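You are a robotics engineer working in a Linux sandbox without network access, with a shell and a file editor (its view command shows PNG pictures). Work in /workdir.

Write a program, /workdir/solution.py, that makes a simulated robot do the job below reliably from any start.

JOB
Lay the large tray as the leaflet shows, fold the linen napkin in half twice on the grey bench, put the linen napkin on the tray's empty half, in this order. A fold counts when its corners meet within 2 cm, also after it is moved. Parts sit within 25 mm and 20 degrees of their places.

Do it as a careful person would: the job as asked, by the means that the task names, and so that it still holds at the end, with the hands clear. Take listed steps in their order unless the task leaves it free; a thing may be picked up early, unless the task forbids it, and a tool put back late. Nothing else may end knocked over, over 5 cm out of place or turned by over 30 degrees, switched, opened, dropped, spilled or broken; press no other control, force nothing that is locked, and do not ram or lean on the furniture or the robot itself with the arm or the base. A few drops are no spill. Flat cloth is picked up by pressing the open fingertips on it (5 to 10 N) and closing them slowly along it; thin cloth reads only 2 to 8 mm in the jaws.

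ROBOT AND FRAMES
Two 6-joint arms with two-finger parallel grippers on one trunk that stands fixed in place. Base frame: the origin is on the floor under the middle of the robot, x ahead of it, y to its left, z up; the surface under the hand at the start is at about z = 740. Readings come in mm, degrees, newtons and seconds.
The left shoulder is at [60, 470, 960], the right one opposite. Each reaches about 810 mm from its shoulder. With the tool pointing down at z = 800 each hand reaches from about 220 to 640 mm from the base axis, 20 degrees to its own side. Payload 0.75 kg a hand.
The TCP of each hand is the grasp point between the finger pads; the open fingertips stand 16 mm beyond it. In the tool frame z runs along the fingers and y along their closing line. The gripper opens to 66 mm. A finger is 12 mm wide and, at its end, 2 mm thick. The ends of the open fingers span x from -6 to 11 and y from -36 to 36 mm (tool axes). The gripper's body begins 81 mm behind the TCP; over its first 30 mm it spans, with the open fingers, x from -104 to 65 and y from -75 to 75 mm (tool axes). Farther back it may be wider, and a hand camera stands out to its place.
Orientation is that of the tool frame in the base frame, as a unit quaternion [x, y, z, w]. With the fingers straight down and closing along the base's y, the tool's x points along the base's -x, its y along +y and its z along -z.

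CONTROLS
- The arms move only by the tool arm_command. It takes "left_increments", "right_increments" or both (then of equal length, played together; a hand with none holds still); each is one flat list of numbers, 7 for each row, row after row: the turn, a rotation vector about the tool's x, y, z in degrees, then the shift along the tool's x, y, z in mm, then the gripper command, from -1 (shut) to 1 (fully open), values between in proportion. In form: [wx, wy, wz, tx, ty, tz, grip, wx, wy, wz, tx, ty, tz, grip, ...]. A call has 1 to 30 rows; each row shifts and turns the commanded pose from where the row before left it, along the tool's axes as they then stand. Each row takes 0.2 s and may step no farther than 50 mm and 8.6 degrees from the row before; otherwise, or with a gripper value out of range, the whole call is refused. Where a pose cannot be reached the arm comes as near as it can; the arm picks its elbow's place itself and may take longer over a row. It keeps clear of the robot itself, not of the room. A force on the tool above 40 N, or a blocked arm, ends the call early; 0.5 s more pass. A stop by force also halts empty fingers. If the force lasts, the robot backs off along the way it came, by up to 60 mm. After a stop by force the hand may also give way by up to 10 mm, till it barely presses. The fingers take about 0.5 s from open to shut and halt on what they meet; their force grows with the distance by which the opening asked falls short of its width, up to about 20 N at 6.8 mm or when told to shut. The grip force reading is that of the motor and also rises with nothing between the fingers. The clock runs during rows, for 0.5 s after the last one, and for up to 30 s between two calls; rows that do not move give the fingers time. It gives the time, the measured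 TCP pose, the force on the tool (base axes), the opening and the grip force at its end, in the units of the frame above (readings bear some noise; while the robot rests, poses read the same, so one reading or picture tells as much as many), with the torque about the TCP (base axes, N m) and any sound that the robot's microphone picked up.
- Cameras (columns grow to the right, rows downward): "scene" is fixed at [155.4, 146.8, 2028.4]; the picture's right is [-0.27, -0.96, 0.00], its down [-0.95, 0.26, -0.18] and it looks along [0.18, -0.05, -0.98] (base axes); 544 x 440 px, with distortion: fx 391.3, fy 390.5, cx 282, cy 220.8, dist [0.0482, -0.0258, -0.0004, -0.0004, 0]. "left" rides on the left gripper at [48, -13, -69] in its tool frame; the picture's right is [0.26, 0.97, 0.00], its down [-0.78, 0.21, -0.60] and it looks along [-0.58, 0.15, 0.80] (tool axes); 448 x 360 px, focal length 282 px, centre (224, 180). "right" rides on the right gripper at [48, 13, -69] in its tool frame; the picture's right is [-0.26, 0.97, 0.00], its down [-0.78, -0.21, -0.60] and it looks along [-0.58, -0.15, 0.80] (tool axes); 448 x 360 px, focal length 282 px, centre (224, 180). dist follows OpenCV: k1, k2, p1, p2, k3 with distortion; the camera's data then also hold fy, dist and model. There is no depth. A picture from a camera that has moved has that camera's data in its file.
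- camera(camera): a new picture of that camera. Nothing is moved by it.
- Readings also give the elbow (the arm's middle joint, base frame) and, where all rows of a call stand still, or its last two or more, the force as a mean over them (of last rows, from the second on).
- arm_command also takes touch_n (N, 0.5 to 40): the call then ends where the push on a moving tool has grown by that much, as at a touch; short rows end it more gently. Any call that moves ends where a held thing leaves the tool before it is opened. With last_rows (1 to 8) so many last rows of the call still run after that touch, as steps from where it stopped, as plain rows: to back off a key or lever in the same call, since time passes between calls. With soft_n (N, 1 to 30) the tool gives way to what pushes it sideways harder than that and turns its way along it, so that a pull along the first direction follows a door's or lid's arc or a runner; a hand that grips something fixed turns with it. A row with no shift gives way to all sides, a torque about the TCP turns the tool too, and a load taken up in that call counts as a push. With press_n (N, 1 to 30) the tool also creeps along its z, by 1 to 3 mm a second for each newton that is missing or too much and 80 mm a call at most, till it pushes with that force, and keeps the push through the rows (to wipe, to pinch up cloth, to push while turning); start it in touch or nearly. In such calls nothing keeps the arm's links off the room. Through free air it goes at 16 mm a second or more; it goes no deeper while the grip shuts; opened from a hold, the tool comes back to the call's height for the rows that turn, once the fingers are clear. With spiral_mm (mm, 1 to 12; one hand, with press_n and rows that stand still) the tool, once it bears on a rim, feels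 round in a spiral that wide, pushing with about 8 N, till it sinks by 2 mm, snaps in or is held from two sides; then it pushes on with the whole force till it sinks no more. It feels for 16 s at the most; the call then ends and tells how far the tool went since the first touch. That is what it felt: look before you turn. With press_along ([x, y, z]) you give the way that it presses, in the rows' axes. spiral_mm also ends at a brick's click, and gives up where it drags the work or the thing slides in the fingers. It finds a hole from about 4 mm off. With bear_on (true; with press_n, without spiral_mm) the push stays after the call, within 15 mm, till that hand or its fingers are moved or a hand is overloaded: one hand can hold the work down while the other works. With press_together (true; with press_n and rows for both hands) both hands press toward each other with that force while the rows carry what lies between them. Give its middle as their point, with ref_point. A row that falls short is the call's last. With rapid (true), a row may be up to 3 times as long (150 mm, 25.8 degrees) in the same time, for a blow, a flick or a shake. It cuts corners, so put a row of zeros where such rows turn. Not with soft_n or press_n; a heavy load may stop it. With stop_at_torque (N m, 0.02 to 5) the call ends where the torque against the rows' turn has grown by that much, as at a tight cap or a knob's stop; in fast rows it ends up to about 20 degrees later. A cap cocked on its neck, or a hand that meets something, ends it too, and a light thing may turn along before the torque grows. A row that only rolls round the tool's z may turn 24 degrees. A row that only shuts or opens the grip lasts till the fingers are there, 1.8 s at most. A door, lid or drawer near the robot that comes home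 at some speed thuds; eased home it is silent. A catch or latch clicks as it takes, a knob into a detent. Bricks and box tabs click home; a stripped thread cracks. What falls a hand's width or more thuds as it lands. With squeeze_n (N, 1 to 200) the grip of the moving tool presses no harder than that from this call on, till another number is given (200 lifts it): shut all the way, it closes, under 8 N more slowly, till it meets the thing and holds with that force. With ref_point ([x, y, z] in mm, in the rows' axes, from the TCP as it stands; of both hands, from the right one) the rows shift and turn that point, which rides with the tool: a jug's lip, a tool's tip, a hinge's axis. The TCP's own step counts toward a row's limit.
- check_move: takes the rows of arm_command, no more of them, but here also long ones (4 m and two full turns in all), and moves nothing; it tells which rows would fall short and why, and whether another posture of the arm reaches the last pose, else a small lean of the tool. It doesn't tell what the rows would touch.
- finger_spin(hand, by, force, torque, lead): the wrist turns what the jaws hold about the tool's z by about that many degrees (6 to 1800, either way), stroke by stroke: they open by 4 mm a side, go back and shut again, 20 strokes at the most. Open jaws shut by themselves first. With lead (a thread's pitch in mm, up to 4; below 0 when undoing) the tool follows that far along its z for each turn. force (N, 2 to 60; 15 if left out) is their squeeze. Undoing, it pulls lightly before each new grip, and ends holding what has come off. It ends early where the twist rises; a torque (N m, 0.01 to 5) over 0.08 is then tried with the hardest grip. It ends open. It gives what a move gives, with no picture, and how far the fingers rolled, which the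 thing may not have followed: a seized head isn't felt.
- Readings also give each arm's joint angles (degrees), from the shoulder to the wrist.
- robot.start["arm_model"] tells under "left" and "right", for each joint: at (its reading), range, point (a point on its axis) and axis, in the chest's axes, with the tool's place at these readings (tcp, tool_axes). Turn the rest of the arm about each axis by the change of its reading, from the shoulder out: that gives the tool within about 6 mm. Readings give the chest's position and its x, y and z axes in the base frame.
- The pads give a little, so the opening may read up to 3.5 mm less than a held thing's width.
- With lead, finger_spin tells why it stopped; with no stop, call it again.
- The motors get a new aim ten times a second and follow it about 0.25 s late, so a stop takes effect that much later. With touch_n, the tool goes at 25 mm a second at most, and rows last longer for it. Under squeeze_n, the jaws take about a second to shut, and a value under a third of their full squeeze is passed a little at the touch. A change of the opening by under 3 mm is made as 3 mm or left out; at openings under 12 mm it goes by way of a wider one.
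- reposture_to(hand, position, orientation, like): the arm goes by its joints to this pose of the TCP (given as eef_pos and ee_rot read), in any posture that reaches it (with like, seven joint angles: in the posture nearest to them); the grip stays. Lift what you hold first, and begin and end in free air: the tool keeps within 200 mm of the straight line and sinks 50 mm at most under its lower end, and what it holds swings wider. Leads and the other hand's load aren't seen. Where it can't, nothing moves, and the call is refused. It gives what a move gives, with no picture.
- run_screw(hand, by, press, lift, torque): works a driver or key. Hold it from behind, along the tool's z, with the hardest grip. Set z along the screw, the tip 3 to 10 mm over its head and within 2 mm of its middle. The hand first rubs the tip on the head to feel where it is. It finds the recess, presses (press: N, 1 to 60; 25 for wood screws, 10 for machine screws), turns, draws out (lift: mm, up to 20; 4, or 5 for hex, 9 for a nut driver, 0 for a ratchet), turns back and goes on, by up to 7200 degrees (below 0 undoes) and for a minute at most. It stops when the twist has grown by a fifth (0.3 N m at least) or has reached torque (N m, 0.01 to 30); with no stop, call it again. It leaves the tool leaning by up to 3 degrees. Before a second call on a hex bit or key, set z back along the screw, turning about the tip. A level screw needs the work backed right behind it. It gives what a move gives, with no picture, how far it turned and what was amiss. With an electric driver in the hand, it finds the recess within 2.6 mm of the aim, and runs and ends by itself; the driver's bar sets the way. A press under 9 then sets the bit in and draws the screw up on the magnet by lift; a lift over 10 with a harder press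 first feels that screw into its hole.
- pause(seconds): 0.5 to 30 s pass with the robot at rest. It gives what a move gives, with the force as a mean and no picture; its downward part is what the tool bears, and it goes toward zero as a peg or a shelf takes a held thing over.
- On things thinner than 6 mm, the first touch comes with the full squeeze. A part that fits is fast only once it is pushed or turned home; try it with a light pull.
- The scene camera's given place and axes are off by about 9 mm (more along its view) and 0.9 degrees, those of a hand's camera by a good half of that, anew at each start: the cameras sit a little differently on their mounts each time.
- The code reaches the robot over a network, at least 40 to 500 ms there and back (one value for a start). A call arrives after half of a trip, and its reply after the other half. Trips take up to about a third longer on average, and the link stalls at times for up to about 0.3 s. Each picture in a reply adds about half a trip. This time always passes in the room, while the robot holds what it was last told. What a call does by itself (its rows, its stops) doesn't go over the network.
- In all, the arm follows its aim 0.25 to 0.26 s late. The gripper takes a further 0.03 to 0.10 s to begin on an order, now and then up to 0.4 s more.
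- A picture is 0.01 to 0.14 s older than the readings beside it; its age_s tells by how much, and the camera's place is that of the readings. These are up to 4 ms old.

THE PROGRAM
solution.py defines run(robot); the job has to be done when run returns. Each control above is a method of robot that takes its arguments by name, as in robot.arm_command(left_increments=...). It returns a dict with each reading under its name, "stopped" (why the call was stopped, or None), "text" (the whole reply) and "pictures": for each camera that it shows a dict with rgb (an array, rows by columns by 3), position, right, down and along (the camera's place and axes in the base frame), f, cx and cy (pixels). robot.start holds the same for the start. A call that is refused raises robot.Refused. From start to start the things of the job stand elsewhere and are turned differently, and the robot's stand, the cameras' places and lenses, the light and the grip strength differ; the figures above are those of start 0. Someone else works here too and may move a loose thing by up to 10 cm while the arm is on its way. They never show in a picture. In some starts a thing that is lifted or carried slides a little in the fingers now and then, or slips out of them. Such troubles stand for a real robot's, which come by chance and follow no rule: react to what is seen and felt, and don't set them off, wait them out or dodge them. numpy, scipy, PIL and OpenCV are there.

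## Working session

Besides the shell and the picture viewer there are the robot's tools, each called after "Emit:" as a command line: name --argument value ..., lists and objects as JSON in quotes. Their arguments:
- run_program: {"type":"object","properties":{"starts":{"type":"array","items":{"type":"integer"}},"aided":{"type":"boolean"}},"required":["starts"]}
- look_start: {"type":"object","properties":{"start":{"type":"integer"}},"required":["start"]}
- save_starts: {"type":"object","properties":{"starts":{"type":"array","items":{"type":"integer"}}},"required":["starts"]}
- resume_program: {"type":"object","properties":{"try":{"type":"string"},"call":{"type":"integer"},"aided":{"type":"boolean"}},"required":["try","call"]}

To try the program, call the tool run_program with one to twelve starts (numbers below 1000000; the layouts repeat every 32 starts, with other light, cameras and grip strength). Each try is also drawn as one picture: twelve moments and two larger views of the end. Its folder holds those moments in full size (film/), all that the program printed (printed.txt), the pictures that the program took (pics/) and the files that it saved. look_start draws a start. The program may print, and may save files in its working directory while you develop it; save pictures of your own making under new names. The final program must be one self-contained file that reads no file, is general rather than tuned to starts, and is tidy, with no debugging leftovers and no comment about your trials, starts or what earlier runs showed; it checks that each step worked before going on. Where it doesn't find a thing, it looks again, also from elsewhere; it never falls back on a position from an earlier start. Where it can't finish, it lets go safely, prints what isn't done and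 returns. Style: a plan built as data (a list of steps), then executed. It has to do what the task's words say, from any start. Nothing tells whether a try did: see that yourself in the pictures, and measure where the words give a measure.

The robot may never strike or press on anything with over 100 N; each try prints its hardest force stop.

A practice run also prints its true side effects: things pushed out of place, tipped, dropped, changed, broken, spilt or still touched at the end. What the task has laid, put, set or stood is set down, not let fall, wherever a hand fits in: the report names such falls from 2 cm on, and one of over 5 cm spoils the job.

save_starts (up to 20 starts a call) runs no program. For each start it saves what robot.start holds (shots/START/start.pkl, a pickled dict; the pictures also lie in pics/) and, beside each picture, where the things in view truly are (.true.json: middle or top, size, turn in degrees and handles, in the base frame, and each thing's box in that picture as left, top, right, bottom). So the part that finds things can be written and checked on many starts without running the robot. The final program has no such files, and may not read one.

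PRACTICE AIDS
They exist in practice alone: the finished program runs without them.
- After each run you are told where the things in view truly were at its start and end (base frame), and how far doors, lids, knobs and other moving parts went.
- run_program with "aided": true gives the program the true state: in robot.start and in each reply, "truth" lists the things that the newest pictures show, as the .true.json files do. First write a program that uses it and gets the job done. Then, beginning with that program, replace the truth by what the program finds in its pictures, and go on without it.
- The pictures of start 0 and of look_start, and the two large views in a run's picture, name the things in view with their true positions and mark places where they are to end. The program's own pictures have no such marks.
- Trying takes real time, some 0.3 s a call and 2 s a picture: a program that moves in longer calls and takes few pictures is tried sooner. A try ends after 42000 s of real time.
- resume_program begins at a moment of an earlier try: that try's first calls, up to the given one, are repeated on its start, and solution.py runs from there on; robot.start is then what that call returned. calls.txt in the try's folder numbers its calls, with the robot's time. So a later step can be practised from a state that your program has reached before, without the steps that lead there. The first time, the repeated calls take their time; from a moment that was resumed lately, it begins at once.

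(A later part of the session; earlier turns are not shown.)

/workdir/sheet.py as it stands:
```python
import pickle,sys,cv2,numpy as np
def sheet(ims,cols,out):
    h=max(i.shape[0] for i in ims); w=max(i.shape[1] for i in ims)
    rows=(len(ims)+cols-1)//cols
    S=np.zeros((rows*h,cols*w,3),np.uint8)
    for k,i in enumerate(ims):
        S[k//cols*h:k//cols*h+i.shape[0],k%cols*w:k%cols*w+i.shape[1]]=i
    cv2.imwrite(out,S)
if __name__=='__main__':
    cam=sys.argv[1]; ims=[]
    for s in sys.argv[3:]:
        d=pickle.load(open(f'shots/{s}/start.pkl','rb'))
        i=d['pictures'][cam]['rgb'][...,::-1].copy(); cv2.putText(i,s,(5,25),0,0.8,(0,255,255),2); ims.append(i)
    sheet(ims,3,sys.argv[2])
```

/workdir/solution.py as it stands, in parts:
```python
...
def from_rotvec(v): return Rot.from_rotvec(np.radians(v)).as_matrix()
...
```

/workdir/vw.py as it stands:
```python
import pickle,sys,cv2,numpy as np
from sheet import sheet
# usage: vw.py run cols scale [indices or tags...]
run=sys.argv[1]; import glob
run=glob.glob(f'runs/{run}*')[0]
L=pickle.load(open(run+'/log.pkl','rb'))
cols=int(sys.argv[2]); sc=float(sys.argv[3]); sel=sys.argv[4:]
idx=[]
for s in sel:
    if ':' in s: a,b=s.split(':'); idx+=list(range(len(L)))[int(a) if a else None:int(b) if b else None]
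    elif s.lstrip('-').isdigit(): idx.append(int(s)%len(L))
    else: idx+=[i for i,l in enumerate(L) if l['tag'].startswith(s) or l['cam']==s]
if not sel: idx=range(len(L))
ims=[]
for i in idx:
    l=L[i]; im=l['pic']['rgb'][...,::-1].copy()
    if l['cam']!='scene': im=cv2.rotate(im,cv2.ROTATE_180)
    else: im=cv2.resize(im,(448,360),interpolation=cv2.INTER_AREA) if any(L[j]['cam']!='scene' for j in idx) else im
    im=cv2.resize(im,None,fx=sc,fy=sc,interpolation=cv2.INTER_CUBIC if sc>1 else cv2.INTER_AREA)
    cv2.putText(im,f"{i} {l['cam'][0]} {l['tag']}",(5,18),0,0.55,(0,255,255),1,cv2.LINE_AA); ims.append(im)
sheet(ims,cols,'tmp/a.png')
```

View /workdir/tmp/a.png

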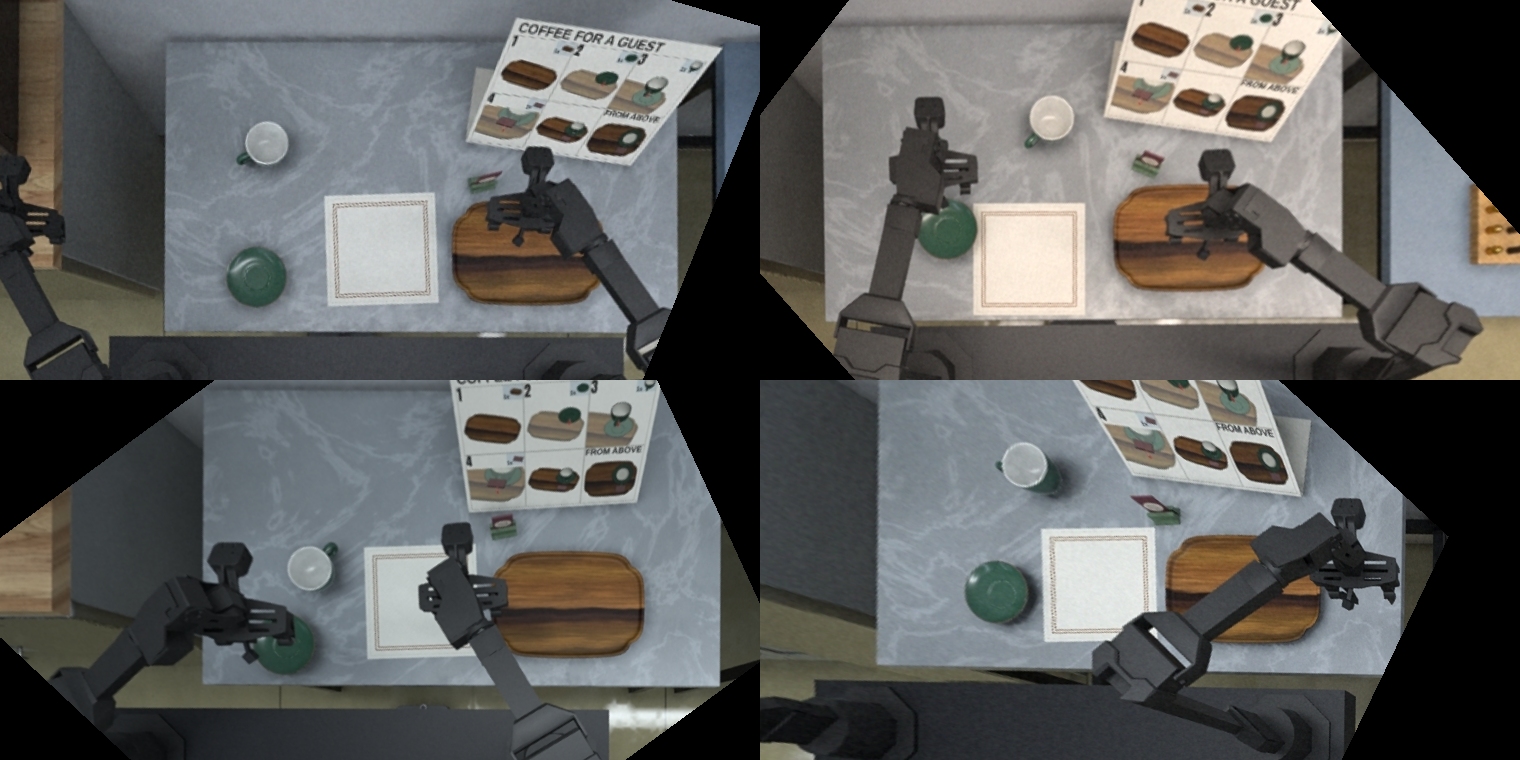

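```bash
cd /workdir
mkdir -p src; cat > src/a_base.py <<'E'
import copy

import cv2
import numpy as np
from scipy import ndimage
from scipy.optimize import least_squares
from scipy.spatial.transform import Rotation

X, Y, Z = np.eye(3)
BENCH_Z = 740.0
NAPKIN_SIDE = 280.0
TIP = 16.0


def vec(*values):
    return np.array(values, float)


def unit(v):
    return v / np.linalg.norm(v, axis=-1, keepdims=True)


def turn(rotation_vector):
    return Rotation.from_rotvec(np.radians(rotation_vector)).as_matrix()


def turn_of(matrix):
    return np.degrees(Rotation.from_matrix(matrix).as_rotvec())


def heading(v):
    return float(np.degrees(np.arctan2(v[1], v[0])))


def polar(degrees):
    a = np.radians(degrees)
    return np.stack([np.cos(a), np.sin(a), np.zeros_like(a)], -1)


def wrap(degrees, period=360.0):
    return (degrees + period / 2) % period - period / 2


def at_height(point, z):
    return vec(point[0], point[1], z)


def gap(a, b):
    """Distance as seen from above."""
    return float(np.hypot(a[0] - b[0], a[1] - b[1]))


def tool(yaw, pitch=0.0, roll=0.0):
    """Fingers down, swung by pitch toward the heading yaw, then rolled about themselves."""
    return turn(Z * yaw) @ turn(Y * -pitch) @ np.diag([-1.0, 1.0, -1.0]) @ turn(Z * roll)


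class View:
    """A picture together with its camera's lens and place."""

    def __init__(self, picture):
        self.rgb = np.asarray(picture["rgb"], np.float32)
        self.origin = np.array(picture["position"], float)
        u, _, vt = np.linalg.svd(np.column_stack([picture["right"], picture["down"], picture["along"]]))
        self.axes = u @ vt
        self.lens = np.array([[picture["f"], 0, picture["cx"] - 0.5],
                              [0, picture.get("fy", picture["f"]), picture["cy"] - 0.5], [0, 0, 1.0]])
        self.distortion = np.array(picture.get("dist", np.zeros(5)), float)

    def placed(self, origin, axes):
        view = copy.copy(self)
        view.origin, view.axes = origin, axes
        return view

    def shifted(self, change):
        return self.placed(self.origin + change[:3], turn(change[3:6]) @ self.axes)

    def project(self, points):
        q = (points - self.origin) @ self.axes
        depth = np.maximum(q[..., 2], 1.0)
        x, y = q[..., 0] / depth, q[..., 1] / depth
        k1, k2, p1, p2, k3 = self.distortion
        r = np.minimum(x * x + y * y, 1.5)
        scale = 1 + r * (k1 + r * (k2 + r * k3))
        u = x * scale + 2 * p1 * x * y + p2 * (r + 2 * x * x)
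        v = y * scale + 2 * p2 * x * y + p1 * (r + 2 * y * y)
        return np.stack([u, v], -1) * self.lens.diagonal()[:2] + self.lens[:2, 2]

    def rays(self, pixels):
        pixels = np.asarray(pixels, float)
        flat = cv2.undistortPoints(pixels.reshape(-1, 1, 2), self.lens, self.distortion).reshape(pixels.shape)
        return np.concatenate([flat, np.ones(pixels.shape[:-1] + (1,))], -1) @ self.axes.T

    def onto(self, pixels, z):
        rays = self.rays(pixels)
        return self.origin + rays * ((z - self.origin[2]) / rays[..., 2:])


def sample(image, pixels):
    """The image's values at the pixels; NaN outside of it."""
    grid = np.clip(pixels, -9999, 9999).astype(np.float32).reshape(len(pixels), -1, 2)
    values = cv2.remap(np.ascontiguousarray(image, np.float32), grid, None, cv2.INTER_LINEAR, borderValue=(np.nan,) * 3)
    return values.reshape(pixels.shape[:-1] + image.shape[2:])


class Arm:
    """One arm: its kinematics, its calibration, what it was told and what it reads."""

    def __init__(self, name, start):
        self.name = name
        self.side = 1.0 if name == "left" else -1.0
        model = start["arm_model"][name]
        points = np.array(model["point"])
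        self.shoulder = points[1] + start["chest position"]
        upper = points[3] - points[1]
        self.upper = np.linalg.norm(upper)
        self.forearm = np.linalg.norm(points[5] - points[3])
        self.hand = np.linalg.norm(model["tcp"] - points[5])
        self.bend = np.degrees(np.arctan2(upper @ np.cross(model["axis"][1], Z), upper[2])) - model["at"][1]
        self.limits = np.delete(model["range"], 2, axis=0)
        self.errors = np.zeros(12)
        self.read(start)
        self.aim, self.grip = self.reading, 1.0
        camera = View(start["pictures"][name])
        self.mount = self.reading[1].T @ (camera.origin - self.reading[0]), self.reading[1].T @ camera.axes

    def read(self, reply):
        name = self.name
        self.reading = np.array(reply[name + "_eef_pos"], float), Rotation.from_quat(reply[name + "_ee_rot"]).as_matrix()
        self.angles = np.delete(reply[name + "_joint angles"], 2)
        self.width = reply[name + "_width"]
        self.force = np.array(reply.get(name + "_mean force", reply[name + "_contact_force"]))

    def links(self, q):
        """Elbow, wrist, TCP and tool axes at these joint angles."""
        swing = turn(Z * -self.side * q[0])
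        elbow = self.shoulder + swing @ turn(Y * (q[1] + self.bend)) @ Z * self.upper
        forearm = swing @ turn(Y * (q[1] + q[2]))
        wrist = elbow + forearm[:, 2] * self.forearm
        axes = forearm @ turn(Z * -self.side * q[3]) @ turn(Y * q[4]) @ turn(Z * -self.side * q[5])
        return elbow, wrist, wrist + axes[:, 2] * self.hand, axes

    def joints(self, position, axes):
        """Joint angles for a tool pose, or None where it is too far away."""
        wrist = position - self.hand * axes[:, 2] - self.shoulder
        span = np.linalg.norm(wrist)
        if not 60 < span < self.upper + self.forearm - 0.05:
            return None
        swing = heading(wrist)
        lean = np.degrees(np.arctan2(np.hypot(wrist[0], wrist[1]), wrist[2]))
        up = lean - np.degrees(np.arccos((self.upper ** 2 + span ** 2 - self.forearm ** 2) / (2 * self.upper * span)))
        fore = lean + np.degrees(np.arccos((self.forearm ** 2 + span ** 2 - self.upper ** 2) / (2 * self.forearm * span)))
        m = (turn(Z * swing) @ turn(Y * fore)).T @ axes
        roll, pitch, spin = np.degrees([np.arctan2(m[1, 2], m[0, 2]), np.arccos(np.clip(m[2, 2], -1, 1)),
                                        np.arctan2(m[2, 1], -m[2, 0])])
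        return vec(-self.side * swing, up - self.bend, fore - up + self.bend, -self.side * roll, pitch, -self.side * spin)

    def slack(self, position, axes):
        """Degrees left to the nearest joint limit or singular posture at this pose; below 0 out of reach."""
        q = self.joints(position, axes)
        if q is None:
            return -90.0
        q = q - self.errors[:6]
        return min((q - self.limits[:, 0]).min(), (self.limits[:, 1] - q).min(),
                   (q[2] - self.bend - 12) / 2, q[4] - 8, 120 - abs(q[3]))

    def corrected(self, pose, q, offsets):
        """The pose to which the joint offsets move a pose that is read at the angles q."""
        p0, axes0 = self.links(q)[2:]
        p1, axes1 = self.links(q + offsets)[2:]
        return pose[0] + p1 - p0, axes1 @ axes0.T @ pose[1]

    @property
    def pose(self):
        """Where the tool really is."""
        return self.corrected(self.reading, self.angles, self.errors[:6])

    def as_read(self, position, axes):
        """What the arm reads when the tool really is at this pose."""
        q = self.joints(position, axes)
        return self.corrected((position, axes), self.angles if q is None else q, -self.errors[:6])

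    def calibrated(self, view, q, errors):
        """The view of the hand's camera, put where it really was."""
        axes = view.axes @ self.mount[1].T
        position, axes = self.corrected((view.origin - axes @ self.mount[0], axes), q, errors[:6])
        view = view.placed(position + axes @ (self.mount[0] + errors[6:9]), axes @ turn(errors[9:12]) @ self.mount[1])
        view.tool = position, axes
        return view


class Rig:
    """Both arms and the cameras, driven in calibrated base coordinates."""

    def __init__(self, robot):
        self.robot = robot
        self.left, self.right = Arm("left", robot.start), Arm("right", robot.start)
        self.arms = self.left, self.right
        self.scene_error = np.zeros(6)

    def other(self, arm):
        return self.left if arm is self.right else self.right

    def send(self, rows, **options):
        """Plays rows of (position, axes, grip) in the arms' own readings; returns why it stopped, if it did."""
        for first in range(0, len(next(iter(rows.values()))), 30):
            increments = {}
            for arm, poses in rows.items():
                numbers = increments[arm.name + "_increments"] = []
                for position, axes, grip in poses[first:first + 30]:
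                    numbers += [*turn_of(arm.aim[1].T @ axes), *(arm.aim[1].T @ (position - arm.aim[0])), np.clip(grip, -1, 1)]
                    arm.aim, arm.grip = (position, axes), grip
                numbers[:] = map(float, numbers)
            self.reply = self.robot.arm_command(**increments, **options)
            for arm in self.arms:
                arm.read(self.reply)
            if self.reply["stopped"]:
                for arm in rows:
                    arm.aim = arm.reading
                return self.reply["stopped"]
        return None

    def follow(self, paths, step=35.0, swing=7.0, rest=1, keep_lag=False, **options):
        """Moves the arms together through their lists of (position, axes), at most step mm and swing degrees a row.

        With keep_lag the aim stays as far ahead of the tool as it is now, which makes short moves exact."""
        goals = {}
        for arm, path in paths.items():
            goals[arm] = [arm.aim]
            for pose in path:
                position, axes = arm.as_read(*pose)
                if keep_lag:
                    position, axes = position + arm.aim[0] - arm.reading[0], arm.aim[1] @ arm.reading[1].T @ axes
                goals[arm].append((position, axes))
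        rows = {arm: [] for arm in paths}
        for k in range(len(next(iter(paths.values())))):
            legs = {arm: (g[k], g[k + 1][0] - g[k][0], turn_of(g[k][1].T @ g[k + 1][1])) for arm, g in goals.items()}
            count = int(max(np.ceil(max(np.linalg.norm(shift) / step, np.linalg.norm(spin) / swing, 1))
                            for _, shift, spin in legs.values()))
            for arm, ((position, axes), shift, spin) in legs.items():
                rows[arm] += [(position + shift * t, axes @ turn(spin * t), arm.grip) for t in np.arange(1, count + 1) / count]
        return self.send({arm: poses + poses[-1:] * rest for arm, poses in rows.items()}, **options)

    def move(self, arm, position, axes=None, **options):
        return self.follow({arm: [(position, arm.pose[1] if axes is None else axes)]}, **options)

    def jaws(self, arms, width, rows=1, rest=2, **options):
        """Opens or shuts the fingers to a width in mm, spread over so many rows."""
        goal = width / 33.0 - 1
        shares = [*(np.arange(1, rows + 1) / rows), *[1.0] * rest]
        return self.send({arm: [(*arm.aim, arm.grip + (goal - arm.grip) * t) for t in shares] for arm in arms}, **options)

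    def picture(self, name):
        return View(self.robot.camera(camera=name)["pictures"][name])

    def look(self, arm=None):
        """A new calibrated view from a hand's camera, or from the scene camera."""
        if arm is None:
            return self.picture("scene").shifted(self.scene_error)
        return arm.calibrated(self.picture(arm.name), arm.angles, arm.errors)
E
cat > src/b_see.py <<'E'


def grid(centre, reach, cell, z):
    xs, ys = (np.arange(-r, r + cell / 2, cell) + c for c, r in zip(centre[:2], np.broadcast_to(reach, 2)))
    return np.stack([*np.meshgrid(xs, ys, indexing="ij"), np.full((len(xs), len(ys)), z)], -1)


def bench_grey(view):
    """The colour that the bare bench has in this view."""
    seen = sample(view.rgb, view.project(grid((560, 0), (300, 500), 8.0, BENCH_Z))).reshape(-1, 3)
    seen = seen[np.isfinite(seen[:, 0])]
    seen = seen[(seen.max(1) < 1.45 * seen.min(1)) & (seen.min(1) > 55)]
    return np.percentile(seen, 35, axis=0)


def square(centre, yaw, side=NAPKIN_SIDE):
    return centre + polar(yaw + vec(45, 135, 225, 315)) * side / np.sqrt(2)


def match(evidence, points, outline, yaws, ring=20.0):
    """Place and turn at which the evidence best fills an outline and leaves a ring around it empty."""
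    cell = points[1, 0, 0] - points[0, 0, 0]
    half = int((np.linalg.norm(outline[:, :2], axis=1).max() + ring) / cell) + 2
    best = -np.inf, None, None
    for yaw in yaws:
        inside = np.zeros((2 * half + 1,) * 2, np.uint8)
        cv2.fillPoly(inside, [np.int32(((outline @ turn(Z * yaw).T)[:, 1::-1] / cell + half) * 16)], 1, shift=4)
        around = (ndimage.distance_transform_edt(1 - inside) * cell <= ring) & (inside == 0)
        kernel = inside / inside.sum() - around / around.sum()
        score = cv2.filter2D(evidence.astype(np.float32), -1, kernel.astype(np.float32), borderType=cv2.BORDER_CONSTANT)
        index = np.unravel_index(score.argmax(), score.shape)
        if score[index] > best[0]:
            best = score[index] / 2, points[index], yaw
    return best


def along(corners, count):
    """Points on the sides of a polygon, and the directions that lead out of it there."""
    ends = np.roll(corners, -1, axis=0)
    t = np.linspace(0.04, 0.96, count)[:, None, None]
    points = (corners * (1 - t) + ends * t).transpose(1, 0, 2).reshape(-1, 3)
    return points, np.repeat(unit(ends - corners), count, axis=0)


def find_edges(view, image, points, tangents, reach, least):
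    """Looks across a counter-clockwise outline for where the image falls off most steeply toward the outside."""
    pixels = view.project(points)
    ahead = unit(view.project(points + tangents) - pixels + 1e-9)
    normals = np.stack([-ahead[:, 1], ahead[:, 0]], 1)
    offsets = np.arange(-reach - 1, reach + 1.01, 0.25)
    profile = sample(image, pixels[:, None] + offsets[:, None] * normals[:, None])
    fall = np.nan_to_num(profile[:, :-8] - profile[:, 8:])
    peak = fall.argmax(1)
    good = (fall.max(1) > least) & (peak > 0) & (peak < fall.shape[1] - 1)
    return pixels + offsets[4:-4][peak, None] * normals, normals, good


def whiteness(view):
    """Brightness relative to the bench; NaN where the dark robot hides the view."""
    level = cv2.GaussianBlur((view.rgb / bench_grey(view)).mean(2), (0, 0), 0.7)
    level[ndimage.binary_dilation(level < 0.55, iterations=2)] = np.nan
    return level


def napkin_edges(view, centre=(480, 0), reach=(330, 560)):
    """Finds the napkin lying open. Returns its middle, its turn and its edges in the picture, or None."""
    level = whiteness(view)
    points = grid(centre, np.add(reach, 220), 5.0, BENCH_Z)
    evidence = np.nan_to_num(np.clip((sample(level, view.project(points)) - 1.22) / 0.12, -1, 1))
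    score, middle, yaw = match(evidence, points, square(np.zeros(3), 0), range(-45, 45, 3))
    if score < 0.4:
        return None
    outline, tangents = along(square(middle, yaw), 30)
    change = np.zeros(6)
    pixel = view.lens[0, 0] / np.linalg.norm(view.origin - middle)
    for reach in (max(4, 22 * pixel), max(3, 8 * pixel), 2):
        edges, normals, good = find_edges(view.shifted(change), np.minimum(level, 1.5), outline, tangents, reach, 0.1)

        def misfit(x):
            return np.r_[((view.shifted(x).project(outline) - edges) * normals).sum(1)[good], x[:3] / 30, x[3:] / 4]
        change = least_squares(misfit, change, loss="soft_l1", f_scale=0.4).x
    good &= np.abs(((view.shifted(change).project(outline) - edges) * normals).sum(1)) < 1
    if np.sort(good.reshape(4, -1).sum(1))[1] < 6 or good.sum() < 45:
        return None
    return dict(middle=middle, yaw=yaw, edges=edges, normals=normals, good=good, score=score)
E
cat > src/c_cal.py <<'E'


def park_pose(arm):
    return vec(300, arm.shoulder[1], 1040), tool(0)


def viewpoint(arm, target, distance, yaw, pitch, roll=0.0, row=-0.2):
    """A pose from which the hand's camera has the target in the open part of its picture."""
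    toward = heading(target - arm.shoulder)
    for lean in range(0, 50, 5):
        axes = turn(-np.cross(Z, polar(toward)) * lean) @ tool(yaw, pitch, roll)
        sight = axes @ unit(arm.mount[1] @ vec(0, row, 1))
        position = target - sight * distance - axes @ arm.mount[0]
        if arm.slack(position, axes) > 6:
            return position, axes
    return None


def fit_calibration(rig, sightings, middle, yaw):
    """Joint offsets, camera mounts and the scene camera's place, from pictures of the napkin lying still."""
    spread = np.r_[np.tile([1, 0.5, 0.7, 3, 1.5, 3, 3, 3, 3, 0.35, 0.35, 0.35], 2), 6, 6, 10, 0.6, 0.6, 0.6]

    def misfits(x):
        result = []
        for arm, view, q, found in sightings:
            if arm is None:
                view = view.shifted(x[24:30])
            else:
                view = arm.calibrated(view, q, x[:12] if arm is rig.left else x[12:24])
            quarter = round((found["yaw"] - yaw) / 90) * 90
            outline = along(square(middle + vec(x[30], x[31], 0.5), yaw + x[32] + quarter), 30)[0]
            result.append(((view.project(outline) - found["edges"]) * found["normals"]).sum(1)[found["good"]])
        return result

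    x = least_squares(lambda x: np.concatenate([*misfits(x), x[:30] / spread]), np.zeros(33), loss="soft_l1").x
    return x, [np.sqrt(np.mean(m ** 2)) for m in misfits(x)]


def calibrate(rig):
    rig.follow({arm: [park_pose(arm)] for arm in rig.arms})
    scene = rig.picture("scene")
    found = napkin_edges(scene)
    middle, yaw = found["middle"], found["yaw"]
    sightings = [(None, scene, None, found)]
    for arm in rig.arms:
        toward = heading(middle - arm.shoulder)
        for swing, pitch, roll in ((0, 28, 0), (60, 0, 0), (0, 0, 0), (-60, 0, 0)):
            pose = viewpoint(arm, middle, 390, toward + swing * arm.side, pitch, roll)
            if pose is None:
                continue
            rig.move(arm, *pose, rest=4)
            view = rig.picture(arm.name)
            found = napkin_edges(view, middle, 60)
            if found:
                sightings.append((arm, view, arm.angles, found))
        rig.move(arm, *park_pose(arm))
    x, misfit = fit_calibration(rig, sightings, middle, yaw)
    rig.left.errors, rig.right.errors, rig.scene_error = x[:12], x[12:24], x[24:30]
    note("calibration", x, np.round(misfit, 2).tolist())
    return middle + vec(x[30], x[31], 0), yaw + x[32]
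E
cat > src/y_dev.py <<'E'


import pickle, traceback
np.set_printoptions(precision=1, suppress=True, linewidth=220)
LOG = []; NOTES = []; TAG = ['']
def note(*a):
    NOTES.append(' '.join(str(round(x, 2)) if isinstance(x, float) else str(x) for x in a))
def thing(truth, name):
    return next((t for t in truth or [] if t['name'] == name), None)
def _picture(self, name):
    r = self.robot.camera(camera=name); pic = r['pictures'][name]; self.truth = r.get('truth')
    LOG.append(dict(tag=TAG[0], cam=name, pic=pic, truth=self.truth, scene_error=self.scene_error.copy(), arms={a.name: copy.deepcopy(a.__dict__) for a in self.arms}))
    note('pic', len(LOG) - 1, name, TAG[0])
    return View(pic)
Rig.picture = _picture
def snap(rig, tag, *cams):
    TAG[0] = tag
    for c in cams: rig.picture(c)
    TAG[0] = ''
def show(rig, tag, *arms):
    for a in arms:
        note(f"{tag} {a.name[0]} t={rig.reply['time_s']} pos {a.pose[0]} lag {a.aim[0] - a.reading[0]} {turn_of(a.aim[1] @ a.reading[1].T)} F {a.force} w {a.width} g {rig.reply[a.name + '_finger_force']} stop {rig.reply['stopped']}")
def dev(main):
    def run(robot):
        try: main(robot)
        except Exception: NOTES.append(traceback.format_exc()); print('CRASH', traceback.format_exc()[-300:])
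        pickle.dump(LOG, open('log.pkl', 'wb')); open('notes.txt', 'w').write('\n'.join(NOTES) + '\n')
    return run
E
cat > exp.py <<'E'
def cloth(rig):
    t = thing(rig.truth, 'linen napkin')
    note('  napkin', t and {k: v for k, v in t.items() if k not in ('name', 'box')})
@dev
def run(robot):
    rig = Rig(robot)
    middle, yaw = calibrate(rig)
    note('napkin', middle, yaw); cloth(rig)
    a = rig.left
    u = polar(yaw + 90)
    R = tool(yaw - 90 + 0, 0)
    p = at_height(middle + u * 120, BENCH_Z + TIP)
    rig.move(a, p + Z * 60, R); show(rig, 'above', a)
    rig.move(a, p + Z * 30, R, step=10); show(rig, 'above', a)
    rig.move(a, p + Z * 8, R, keep_lag=True, step=10); show(rig, 'above', a); snap(rig, 'above', 'left')
    rig.move(a, p, R, keep_lag=True, step=5); show(rig, 'at', a)
    rig.jaws([a], 66, rows=4, press_n=7); show(rig, 'press', a); snap(rig, 'press', 'left')
    rig.jaws([a], 0, rows=12, press_n=7); show(rig, 'shut', a); snap(rig, 'shut', 'left', 'scene'); note(rig.reply['text'])
    rig.jaws([a], 0, rows=1); show(rig, 'still', a)
    a.aim = a.reading
    for t in (30, 60, 90, 120, 150, 172):
        q = middle + u * 120 * np.cos(np.radians(t)) + Z * (TIP + 105 * np.sin(np.radians(t)))
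        rig.move(a, q, R, step=15); show(rig, 'fold', a); snap(rig, f'fold{t}', 'scene'); cloth(rig)
        if t in (60, 120, 172): snap(rig, f'fold{t}', 'left')
    rig.jaws([a], 40, rows=4); rig.move(a, a.pose[0] + Z * 80, step=15); snap(rig, 'up', 'left')
    rig.move(a, *park_pose(a)); snap(rig, 'end', 'scene'); cloth(rig)
E
cat > mk.sh <<'E'
#!/bin/bash
cd /workdir; cat src/[a-x]_*.py src/y_dev.py ${1:-exp.py} > solution.py; python3 -c "import ast;ast.parse(open('solution.py').read())"
E
chmod +x mk.sh; ./mk.sh; cat > t1.py <<'E'
exec(open('solution.py').read())
import json,time
for s in range(16):
    d=pickle.load(open(f'shots/{s}/start.pkl','rb')); v=View(d['pictures']['scene']); t0=time.time(); f=napkin_edges(v)
    t=thing(json.load(open(f'shots/{s}/pics/000_scene.true.json'))['things'],'linen napkin')
    print(s,bench_grey(v),f and (f['middle']-t['centre'],f['yaw'],f['good'].reshape(4,-1).sum(1),round(f['score'],2)),round(time.time()-t0,2))
E
python3 t1.py
```

```text
0 [123.3 131.5 139.8] None 0.14
1 [113.  120.4 129.2] None 0.13
2 [137.7 139.7 144.7] None 0.13
3 [158.7 154.  150.6] None 0.12
4 [115.1 120.1 119.9] None 0.13
5 [110.3 122.1 128.2] None 0.12
6 [113.6 113.6 120.9] None 0.11
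7 [109.5 119.5 127.4] None 0.11
8 [119.5 121.9 126.5] None 0.11
9 [114.  114.5 114. ] None 0.12
10 [109.9 115.9 121.1] None 0.12
11 [ 98.  111.3 124.9] None 0.11
12 [105.  109.9 109.9] None 0.11
13 [110.6 119.2 132. ] None 0.12
14 [126.3 130.2 131. ] None 0.11
15 [132.2 141.2 148.2] None 0.13
```

```bash
cd /workdir; cat > t2.py <<'E'
exec(open('solution.py').read())
for s in range(0,16,3):
    d=pickle.load(open(f'shots/{s}/start.pkl','rb')); v=View(d['pictures']['scene'])
    level=whiteness(v); points = grid((480,0), (550,780), 5.0, BENCH_Z)
    L=sample(level, v.project(points))
    ev=np.nan_to_num(np.clip((L - 1.22) / 0.12, -1, 1))
    r=match(ev, points, square(np.zeros(3), 0), range(-45, 45, 3)); print(r, np.nanpercentile(L,[10,50,90,97]), L.shape)
E
python3 t2.py
```

```text
(np.float32(0.42234945), array([380., -55., 740.]), 42) [0.8 1.  1.5 1.6] (221, 313)
(np.float32(0.44613618), array([350., 230., 740.]), 42) [0.7 1.  1.5 1.5] (221, 313)
(np.float32(0.39358342), array([485., -25., 740.]), 42) [0.7 1.  1.5 1.6] (221, 313)
(np.float32(0.46820834), array([465.,  60., 740.]), 42) [0.7 1.  1.5 1.6] (221, 313)
(np.float32(0.35359013), array([500., -70., 740.]), 42) [0.6 1.  1.5 1.7] (221, 313)
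(np.float32(0.41456276), array([500.,  60., 740.]), 42) [0.8 1.  1.5 1.6] (221, 313)
```

```bash
cd /workdir; python3 - <<'E'
s=open('src/b_see.py').read()
s=s.replace("kernel = inside / inside.sum() - around / around.sum()","kernel = (inside / inside.sum() - around / around.sum()) / 2").replace("best = score[index] / 2, points","best = score[index], points")
open('src/b_see.py','w').write(s)
E
./mk.sh; python3 t1.py
```

```text
0 [123.3 131.5 139.8] (array([-20.,   0.,   0.]), 0, array([30, 30, 30, 30]), np.float32(0.79)) 0.13
1 [113.  120.4 129.2] (array([15., -5.,  0.]), 6, array([30, 30, 30, 30]), np.float32(0.78)) 0.13
2 [137.7 139.7 144.7] (array([-10., -25.,   0.]), 0, array([30, 30, 30, 30]), np.float32(0.79)) 0.13
3 [158.7 154.  150.6] (array([ 7., -9.,  0.]), 0, array([19, 28, 30, 30]), np.float32(0.71)) 0.13
4 [115.1 120.1 119.9] (array([ 9., -4.,  0.]), 0, array([30, 30, 30, 30]), np.float32(0.86)) 0.12
5 [110.3 122.1 128.2] (array([0., 5., 0.]), 0, array([30, 30, 30, 30]), np.float32(0.83)) 0.12
6 [113.6 113.6 120.9] (array([10., 25.,  0.]), 0, array([30, 28,  0, 25]), np.float32(0.58)) 0.12
7 [109.5 119.5 127.4] (array([-5.,  0.,  0.]), 0, array([30, 30,  8, 21]), np.float32(0.55)) 0.12
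8 [119.5 121.9 126.5] (array([ 10., -15.,   0.]), 0, array([12, 30, 30, 27]), np.float32(0.68)) 0.13
9 [114.  114.5 114. ] (array([18., 18.,  0.]), 6, array([30, 30, 30, 30]), np.float32(0.86)) 0.12
10 [109.9 115.9 121.1] (array([-11.,  18.,   0.]), 0, array([18, 30, 30, 30]), np.float32(0.75)) 0.13
11 [ 98.  111.3 124.9] (array([-71.,   4.,   0.]), 0, array([16, 17, 24,  0]), np.float32(0.46)) 0.14
12 [105.  109.9 109.9] (array([-24.,   2.,   0.]), 12, array([15, 30, 30, 30]), np.float32(0.63)) 0.13
13 [110.6 119.2 132. ] (array([14., 10.,  0.]), 6, array([17, 30, 30, 30]), np.float32(0.82)) 0.12
14 [126.3 130.2 131. ] (array([-80.,  -7.,   0.]), 0, array([27,  7, 20, 21]), np.float32(0.46)) 0.12
15 [132.2 141.2 148.2] (array([40.,  0.,  0.]), 0, array([29, 15, 23, 30]), np.float32(0.72)) 0.12
```

Emit:
run_program --starts '[0]' --aided true

```text
start 0: the program ran to its end; ended at 77 s after 51 calls; force stops 0; side effects: none; picture: runs/005_start0/film.png
truly, at the start (base frame, mm): green saucer middle [326.0, 265.0, 751.0], turned -85.0 degrees; green cup middle [639.0, 252.0, 771.0], turned 117.0 degrees; sugar sachet middle [566.0, -303.0, 781.0], turned -78.0 degrees; linen napkin middle [400.0, -50.0, 740.0], its own corners [[255.0, 85.0, 740.0], [265.0, -195.0, 740.0], [545.0, -185.0, 740.0], [535.0, 95.0, 740.0]], 100% lying open; grey bench top [560.0, -150.0, 740.0], turned -90.0 degrees; tray's empty half top [390.0, -332.0, 748.0], turned -90.0 degrees; microwave timer dial middle [550.0, 827.0, 1007.0], turned to 0.0 degrees (shut 0.0, open 300.0); large wooden tray middle [390.0, -415.0, 748.0], turned -90.0 degrees; sugar holder middle [566.0, -303.0, 752.0], turned -78.0 degrees; leaflet middle [737.0, -483.0, 873.0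], turned -98.0 degrees
truly, at the end (base frame, mm): green saucer middle [326.0, 265.0, 751.0], turned -85.0 degrees; green cup middle [639.0, 252.0, 771.0], turned 117.0 degrees; sugar sachet middle [566.0, -303.0, 781.0], turned -78.0 degrees; linen napkin middle [413.0, -55.0, 741.0], its own corners [[295.0, 93.0, 740.0], [267.0, -186.0, 740.0], [547.0, -199.0, 740.0], [550.0, 81.0, 740.0]], 98% lying open; grey bench top [560.0, -150.0, 740.0], turned -90.0 degrees; tray's empty half top [390.0, -332.0, 748.0], turned -90.0 degrees; large wooden tray middle [390.0, -415.0, 748.0], turned -90.0 degrees; microwave timer dial middle [550.0, 827.0, 1007.0], turned to 0.0 degrees (shut 0.0, open 300.0); sugar holder middle [566.0, -303.0, 752.0], turned -78.0 degrees
truly, parts that move: microwave timer dial turns from 0 (shut) to 300 (open) degrees: 0 at the start, 0 to 0 on the way, 0 at the end
```

```bash
cd /workdir; grep -v '^pic' runs/005*/notes.txt | grep -v '^right_\|^chest' | cut -c1-420; python3 vw.py 005 5 0.7 9:
```

```text
calibration [ -3.2  -4.    5.8   2.7  -2.1  -0.7   3.8  -9.2  -1.   -0.2  -1.3   0.    1.6  -0.    3.5  -1.3  -4.7   0.2  -7.5   2.7 -10.8   0.9   1.1  -0.    0.9  -1.1   7.8  -0.3  -0.4   4.9  27.6  13.1   6.9] [0.23, 1.16, 1.55, 3.39, 4.38, 1.0, 6.42, 1.89, 1.44]
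napkin [407.6 -41.9 740. ] 6.9
  napkin {'centre': [400.0, -50.0, 740.0], 'corners': [[255.0, 85.0, 740.0], [265.0, -195.0, 740.0], [545.0, -185.0, 740.0], [535.0, 95.0, 740.0]], 'top_z': 740.0, 'own_corners': [[255.0, 85.0, 740.0], [265.0, -195.0, 740.0], [545.0, -185.0, 740.0], [535.0, 95.0, 740.0]], 'lies_open': 1.0}
above l t=44.4 pos [395.4  87.5 808.8] lag [ -3.  -10.    7.2] [-1.2  0.3 -0.5] F [-9.5 11.6  1.4] w 65.9 g 0.1 stop None
above l t=46.1 pos [395.2  84.7 781.9] lag [-2.5 -7.3  4.1] [-1.3  0.3 -0.1] F [-4.2  5.4  3.3] w 65.9 g 0.0 stop None
above l t=47.5 pos [392.7  77.8 766.3] lag [-2.2 -7.8  1.7] [-1.6  0.5 -0.2] F [-7.4  9.2  6.6] w 65.9 g 0.1 stop None
at l t=49.2 pos [394.6  73.1 766.2] lag [-3.4 -3.4 -8.8] [-0.6  1.1  0.4] F [-8.1  9.2 15.7] w 65.9 g 0.1 stop None
press l t=51.0 pos [394.8  72.9 766.3] lag [-3.5 -3.2 -8.9] [-0.6  1.1  0.4] F [-4.   5.8 11.9] w 65.9 g 0.0 stop None
shut l t=55.4 pos [393.9  71.4 765.7] lag [-2.5 -1.9 -8.2] [-0.6  0.8  0.2] F [-6.3  7.   9.8] w 0.0 g 15.5 stop None
time_s: 55.4
left_eef_pos: [386.4, 46.8, 755.8]
left_ee_rot: [0.69, 0.723, 0.016, 0.009]
left_contact_force: [-8.5, 9.3, 10.7]
left_mean force: [-6.27, 6.97, 9.82]
left_torque: [0.03, -0.03, -0.07]
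left_width: 0.0
left_finger_force: 15.5
left_joint angles: [53.1, 51.0, 0.0, 68.5, -2.3, 59.9, -33.1]
left_elbow: [222.0, 254.1, 1103.0]
left joints allow a turn about the tool's z of: [140.0, -200.0]
still l t=57.1 pos [394.1  71.3 765.7] lag [-2.7 -1.7 -8.2] [-0.5  0.7  0.2] F [-7.6  8.7 11.2] w 0.0 g 15.2 stop None
fold l t=58.7 pos [392.3  69.1 786.8] lag [ 2.5 -8.2 22.2] [-1.8 -1.1 -0.4] F [-6.1  8.5 -0.7] w 0.0 g 15.8 stop None
  napkin {'centre': [413.0, -55.0, 741.0], 'corners': [[267.0, -186.0, 740.0], [547.0, -199.0, 740.0], [550.0, 81.0, 740.0], [295.0, 93.0, 740.0]], 'top_z': 754.0, 'own_corners': [[295.0, 93.0, 740.0], [267.0, -186.0, 740.0], [547.0, -199.0, 740.0], [550.0, 81.0, 740.0]], 'lies_open': 0.98}
fold l t=60.5 pos [399.5  24.5 835. ] lag [ 0.3 -6.6 12. ] [-1.  -0.3 -0.3] F [-11.9  18.4  -0.4] w 0.0 g 16.4 stop None
  napkin {'centre': [413.0, -55.0, 741.0], 'corners': [[267.0, -186.0, 740.0], [547.0, -199.0, 740.0], [550.0, 81.0, 740.0], [295.0, 93.0, 740.0]], 'top_z': 754.0, 'own_corners': [[295.0, 93.0, 740.0], [267.0, -186.0, 740.0], [547.0, -199.0, 740.0], [550.0, 81.0, 740.0]], 'lies_open': 0.98}
fold l t=62.1 pos [409.9 -11.9 845.1] lag [  2.1 -34.6  17.4] [-0.8 -0.3 -0.2] F [-4.4  7.8  2.6] w 0.0 g 15.8 stop None
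  napkin {'centre': [413.0, -55.0, 741.0], 'corners': [[267.0, -186.0, 740.0], [547.0, -199.0, 740.0], [550.0, 81.0, 740.0], [295.0, 93.0, 740.0]], 'top_z': 754.0, 'own_corners': [[295.0, 93.0, 740.0], [267.0, -186.0, 740.0], [547.0, -199.0, 740.0], [550.0, 81.0, 740.0]], 'lies_open': 0.98}
fold l t=63.2 pos [409.7 -13.1 846.5] lag [  3.8 -86.6   0.7] [-0.7 -0.1  0.6] F [-0.9  2.6  3.1] w 0.0 g 15.5 stop None
  napkin {'centre': [413.0, -55.0, 741.0], 'corners': [[267.0, -186.0, 740.0], [547.0, -199.0, 740.0], [550.0, 81.0, 740.0], [295.0, 93.0, 740.0]], 'top_z': 754.0, 'own_corners': [[295.0, 93.0, 740.0], [267.0, -186.0, 740.0], [547.0, -199.0, 740.0], [550.0, 81.0, 740.0]], 'lies_open': 0.98}
fold l t=64.4 pos [408.4 -15.3 846.7] lag [  10.1 -127.6  -38.1] [-0.5  0.1  0.6] F [-1.8  4.3  4.3] w 0.0 g 15.8 stop None
  napkin {'centre': [413.0, -55.0, 741.0], 'corners': [[267.0, -186.0, 740.0], [547.0, -199.0, 740.0], [550.0, 81.0, 740.0], [295.0, 93.0, 740.0]], 'top_z': 754.0, 'own_corners': [[295.0, 93.0, 740.0], [267.0, -186.0, 740.0], [547.0, -199.0, 740.0], [550.0, 81.0, 740.0]], 'lies_open': 0.98}
fold l t=65.4 pos [409.5 -17.3 846.6] lag [  10.7 -140.   -75.8] [0.  0.5 0.6] F [-5.7  8.9  5.8] w 0.0 g 15.5 stop None
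  napkin {'centre': [413.0, -55.0, 741.0], 'corners': [[267.0, -186.0, 740.0], [547.0, -199.0, 740.0], [550.0, 81.0, 740.0], [295.0, 93.0, 740.0]], 'top_z': 754.0, 'own_corners': [[295.0, 93.0, 740.0], [267.0, -186.0, 740.0], [547.0, -199.0, 740.0], [550.0, 81.0, 740.0]], 'lies_open': 0.98}
  napkin {'centre': [413.0, -55.0, 741.0], 'corners': [[267.0, -186.0, 740.0], [547.0, -199.0, 740.0], [550.0, 81.0, 740.0], [295.0, 93.0, 740.0]], 'top_z': 754.0, 'own_corners': [[295.0, 93.0, 740.0], [267.0, -186.0, 740.0], [547.0, -199.0, 740.0], [550.0, 81.0, 740.0]], 'lies_open': 0.98}
```

View /workdir/tmp/a.png

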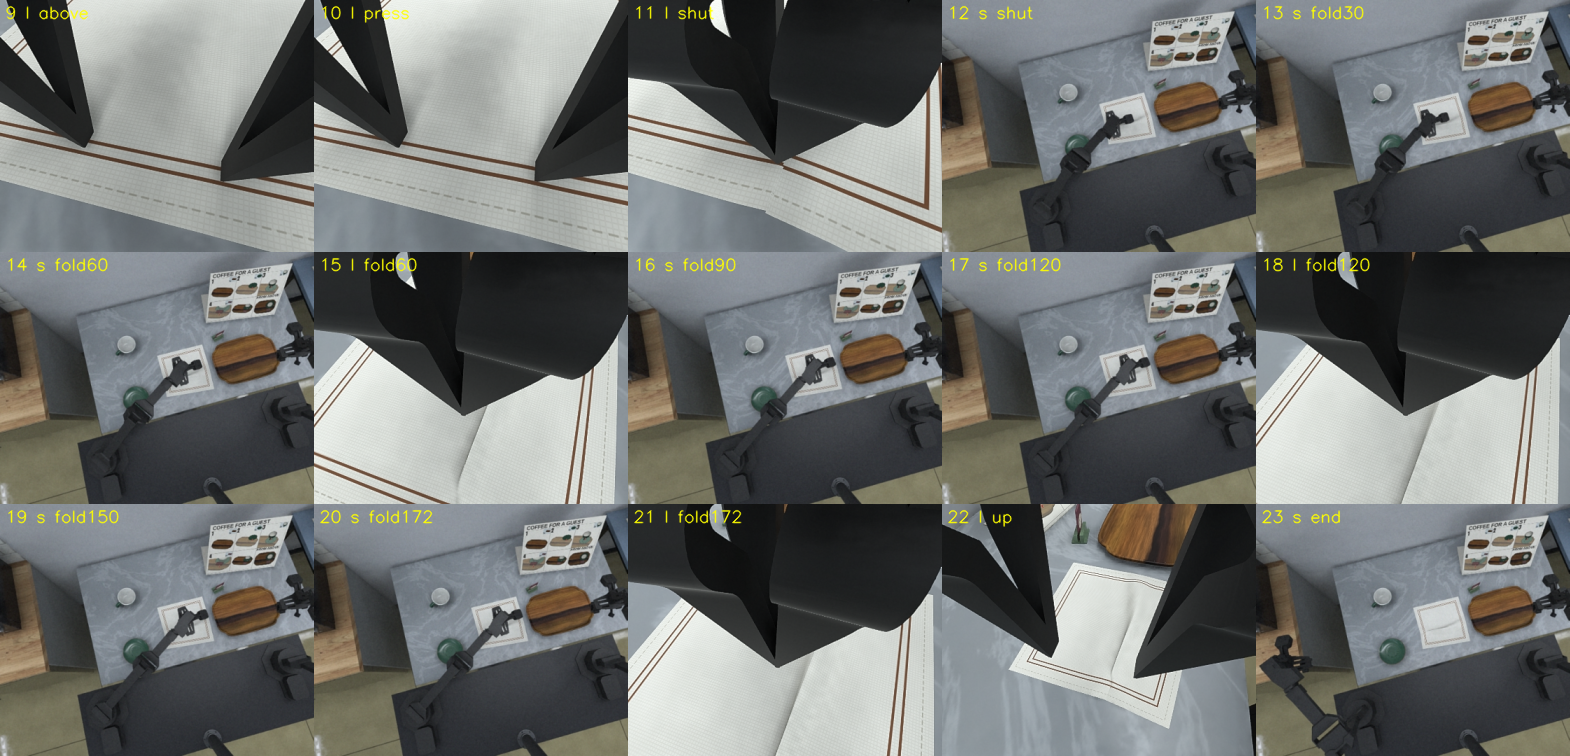

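```bash
cd /workdir; cat > dv.py <<'E'
import glob,sys,time
src=''.join(open(f).read() for f in sorted(glob.glob('src/[a-y]_*.py')))
exec(compile(src,'solution_src','exec'))
open('tmp/solution_src.py','w').write(src)
from sheet import sheet
def load(run): return pickle.load(open(sorted(glob.glob(f'runs/{run}*'))[0]+'/log.pkl','rb'))
def arm_of(l,name=None):
    a=Arm.__new__(Arm); a.__dict__.update(l['arms'][name or l['cam']]); return a
def view_of(l):
    v=View(l['pic'])
    if l['cam']=='scene': return v.shifted(l['scene_error'])
    a=arm_of(l); return a.calibrated(v,a.angles,a.errors)
def canvas(v,sc=1):
    return cv2.resize(v.rgb[...,::-1].astype(np.uint8),None,fx=sc,fy=sc,interpolation=cv2.INTER_CUBIC)
def dots(im,px,col=(0,0,255),sc=1,r=1):
    for p in np.reshape(px,(-1,2)):
        if np.all(np.abs(p)<3000): cv2.circle(im,tuple(np.int32(((p+.5)*sc-.5)*16)),int(r*16),col,-1,cv2.LINE_AA,4)
E
cat > t2.py <<'E'
from dv import *
L=load('005'); ims=[]
for l in L[1:9]:
    v=View(l['pic']); f=napkin_edges(v,vec(380,-50,740),60); im=canvas(v)
    print(bench_grey(v),f['middle'],f['yaw'],f['score'],f['good'].reshape(4,-1).sum(1))
    dots(im,f['edges'][f['good']]); dots(im,v.project(square(f['middle'],f['yaw'])),(255,0,0),r=3); ims.append(im)
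sheet(ims,4,'tmp/a.png')
E
python3 t2.py
```

```text
[138.1 146.2 151.5] [410. -60. 740.] 6 0.6911214 [26 17 24 11]
[133.  141.3 147. ] [400. -55. 740.] 3 0.75229836 [30 22 17 30]
[149.1 157.3 163. ] [410. -55. 740.] 6 0.6858311 [25 16  6 23]
[152.5 161.5 167.5] [410. -60. 740.] 3 0.7024181 [20 18 22 25]
[153.  156.2 156.9] [410. -50. 740.] 6 0.7409296 [11 26 30 24]
[146.1 148.8 149.3] [410. -55. 740.] 6 0.7257671 [ 6  4 30 29]
[127.2 130.2 130.7] [405. -50. 740.] 6 0.73708904 [22 24 26 24]
[137.4 140.6 141.1] [400. -50. 740.] 6 0.70541465 [30 25 23 22]
```

View /workdir/tmp/a.png

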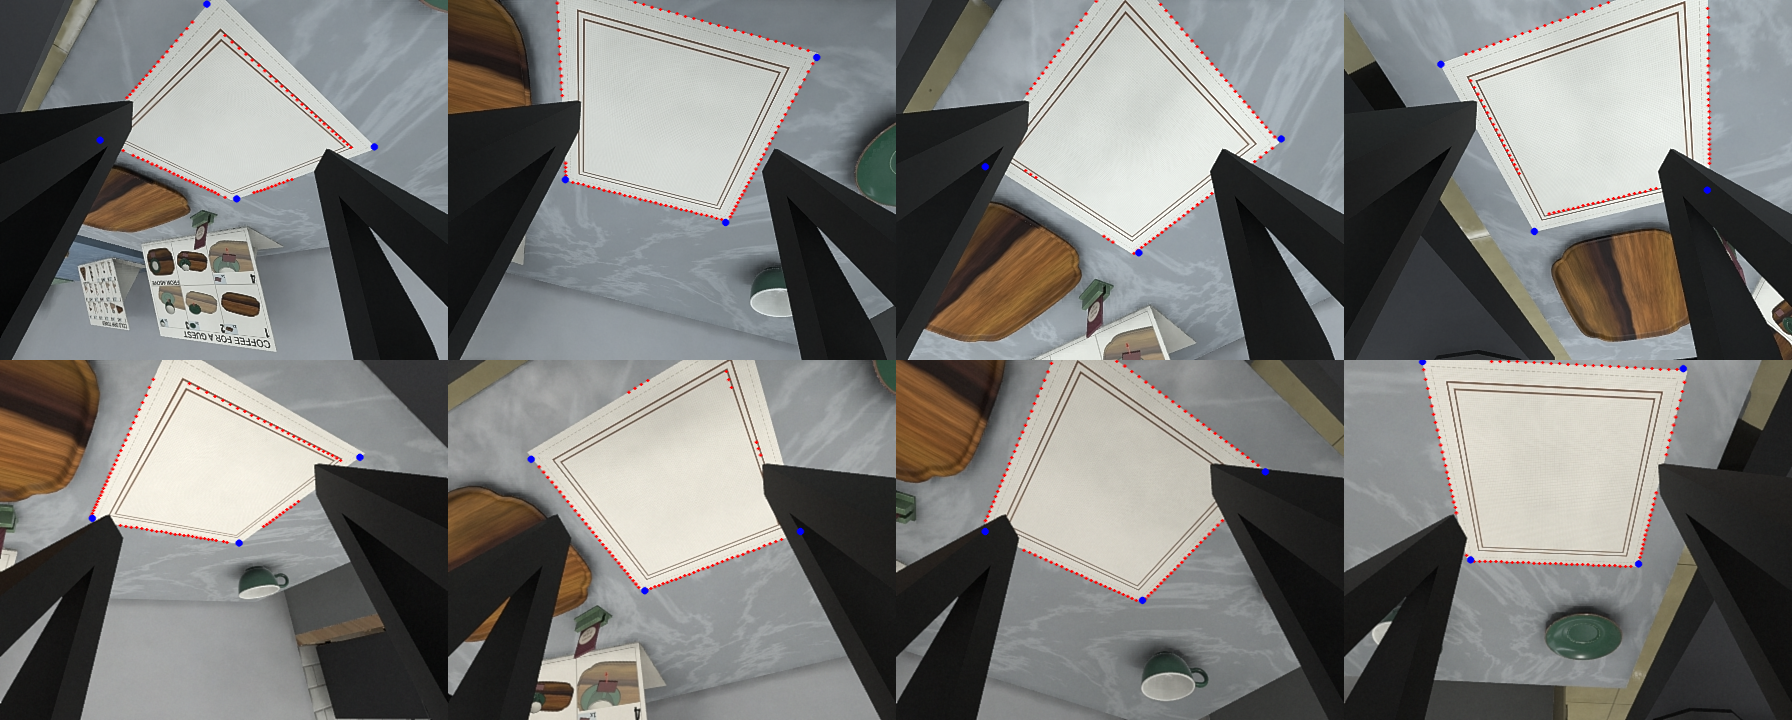

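```bash
cd /workdir; python3 - <<'E'
s=open('src/b_see.py').read()
s=s.replace("""    level = cv2.GaussianBlur((view.rgb / bench_grey(view)).mean(2), (0, 0), 0.7)
""","""    level = cv2.GaussianBlur((view.rgb / bench_grey(view)).mean(2), (0, 0), 0.7)
    level = cv2.morphologyEx(level, cv2.MORPH_CLOSE, cv2.getStructuringElement(cv2.MORPH_ELLIPSE, (stripe, stripe)))
""").replace("def whiteness(view):","def whiteness(view, stripe=11):")
open('src/b_see.py','w').write(s)
s=open('src/c_cal.py').read()
s=s.replace("row=-0.2","row=-0.15").replace("middle, 390,","middle, 400,")
open('src/c_cal.py','w').write(s)
E
cat > t2.py <<'E'
from dv import *
L=load('005'); S=[]
class R: pass
rig=R(); rig.left=arm_of(L[0],'left'); rig.right=arm_of(L[0],'right')
for l in L[:9]:
    v=View(l['pic']); f=napkin_edges(v,vec(380,-50,740),60)
    print(f['middle'],f['yaw'],f['score'],f['good'].reshape(4,-1).sum(1))
    S.append((getattr(rig,l['cam'],None),v,None if l['cam']=='scene' else arm_of(l).angles,f))
t=time.time(); x,m=fit_calibration(rig,S,vec(380,-50,740),0); print(x[:12],x[12:24],x[24:],np.round(m,2).tolist(),time.time()-t)
E
python3 t2.py
```

```text
[380. -55. 740.] 0 0.7016384 [30 30 30 30]
[410. -60. 740.] 6 0.73155046 [30 18 26 23]
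[400. -55. 740.] 3 0.7955334 [30 21 17 30]
[410. -55. 740.] 6 0.7416779 [26 15 26 22]
[410. -60. 740.] 3 0.77222943 [20 25 23 23]
[405. -50. 740.] 6 0.7582948 [23 27 29 26]
[410. -55. 740.] 6 0.7599472 [14 23 30 28]
[405. -50. 740.] 6 0.7511325 [22 23 26 24]
[400. -50. 740.] 6 0.7474993 [30 25 12 23]
[-0.3 -0.4  0.2 -0.1  1.3 -1.4 -1.7 -0.8  1.1  0.4  0.1  0. ] [ 0.3  0.1 -0.2  0.2 -0.1  2.7 -2.2  2.1  5.8 -0.4  0.2  0. ] [ 1.2  1.1 12.8  0.1 -0.7  0.5 19.3  1.5  2.4] [0.23, 0.24, 0.25, 0.18, 0.28, 0.19, 0.21, 0.21, 0.29] 1.3002150058746338
```

Emit:
save_starts --starts '[32,64,96,128,160]'

```text
shots/32: start.pkl, pics/000_scene.true.json, pics/000_right.true.json, pics/000_left.true.json
shots/64: start.pkl, pics/000_scene.true.json, pics/000_right.true.json, pics/000_left.true.json
shots/96: start.pkl, pics/000_scene.true.json, pics/000_right.true.json, pics/000_left.true.json
shots/128: start.pkl, pics/000_scene.true.json, pics/000_right.true.json, pics/000_left.true.json
shots/160: start.pkl, pics/000_scene.true.json, pics/000_right.true.json, pics/000_left.true.json
```

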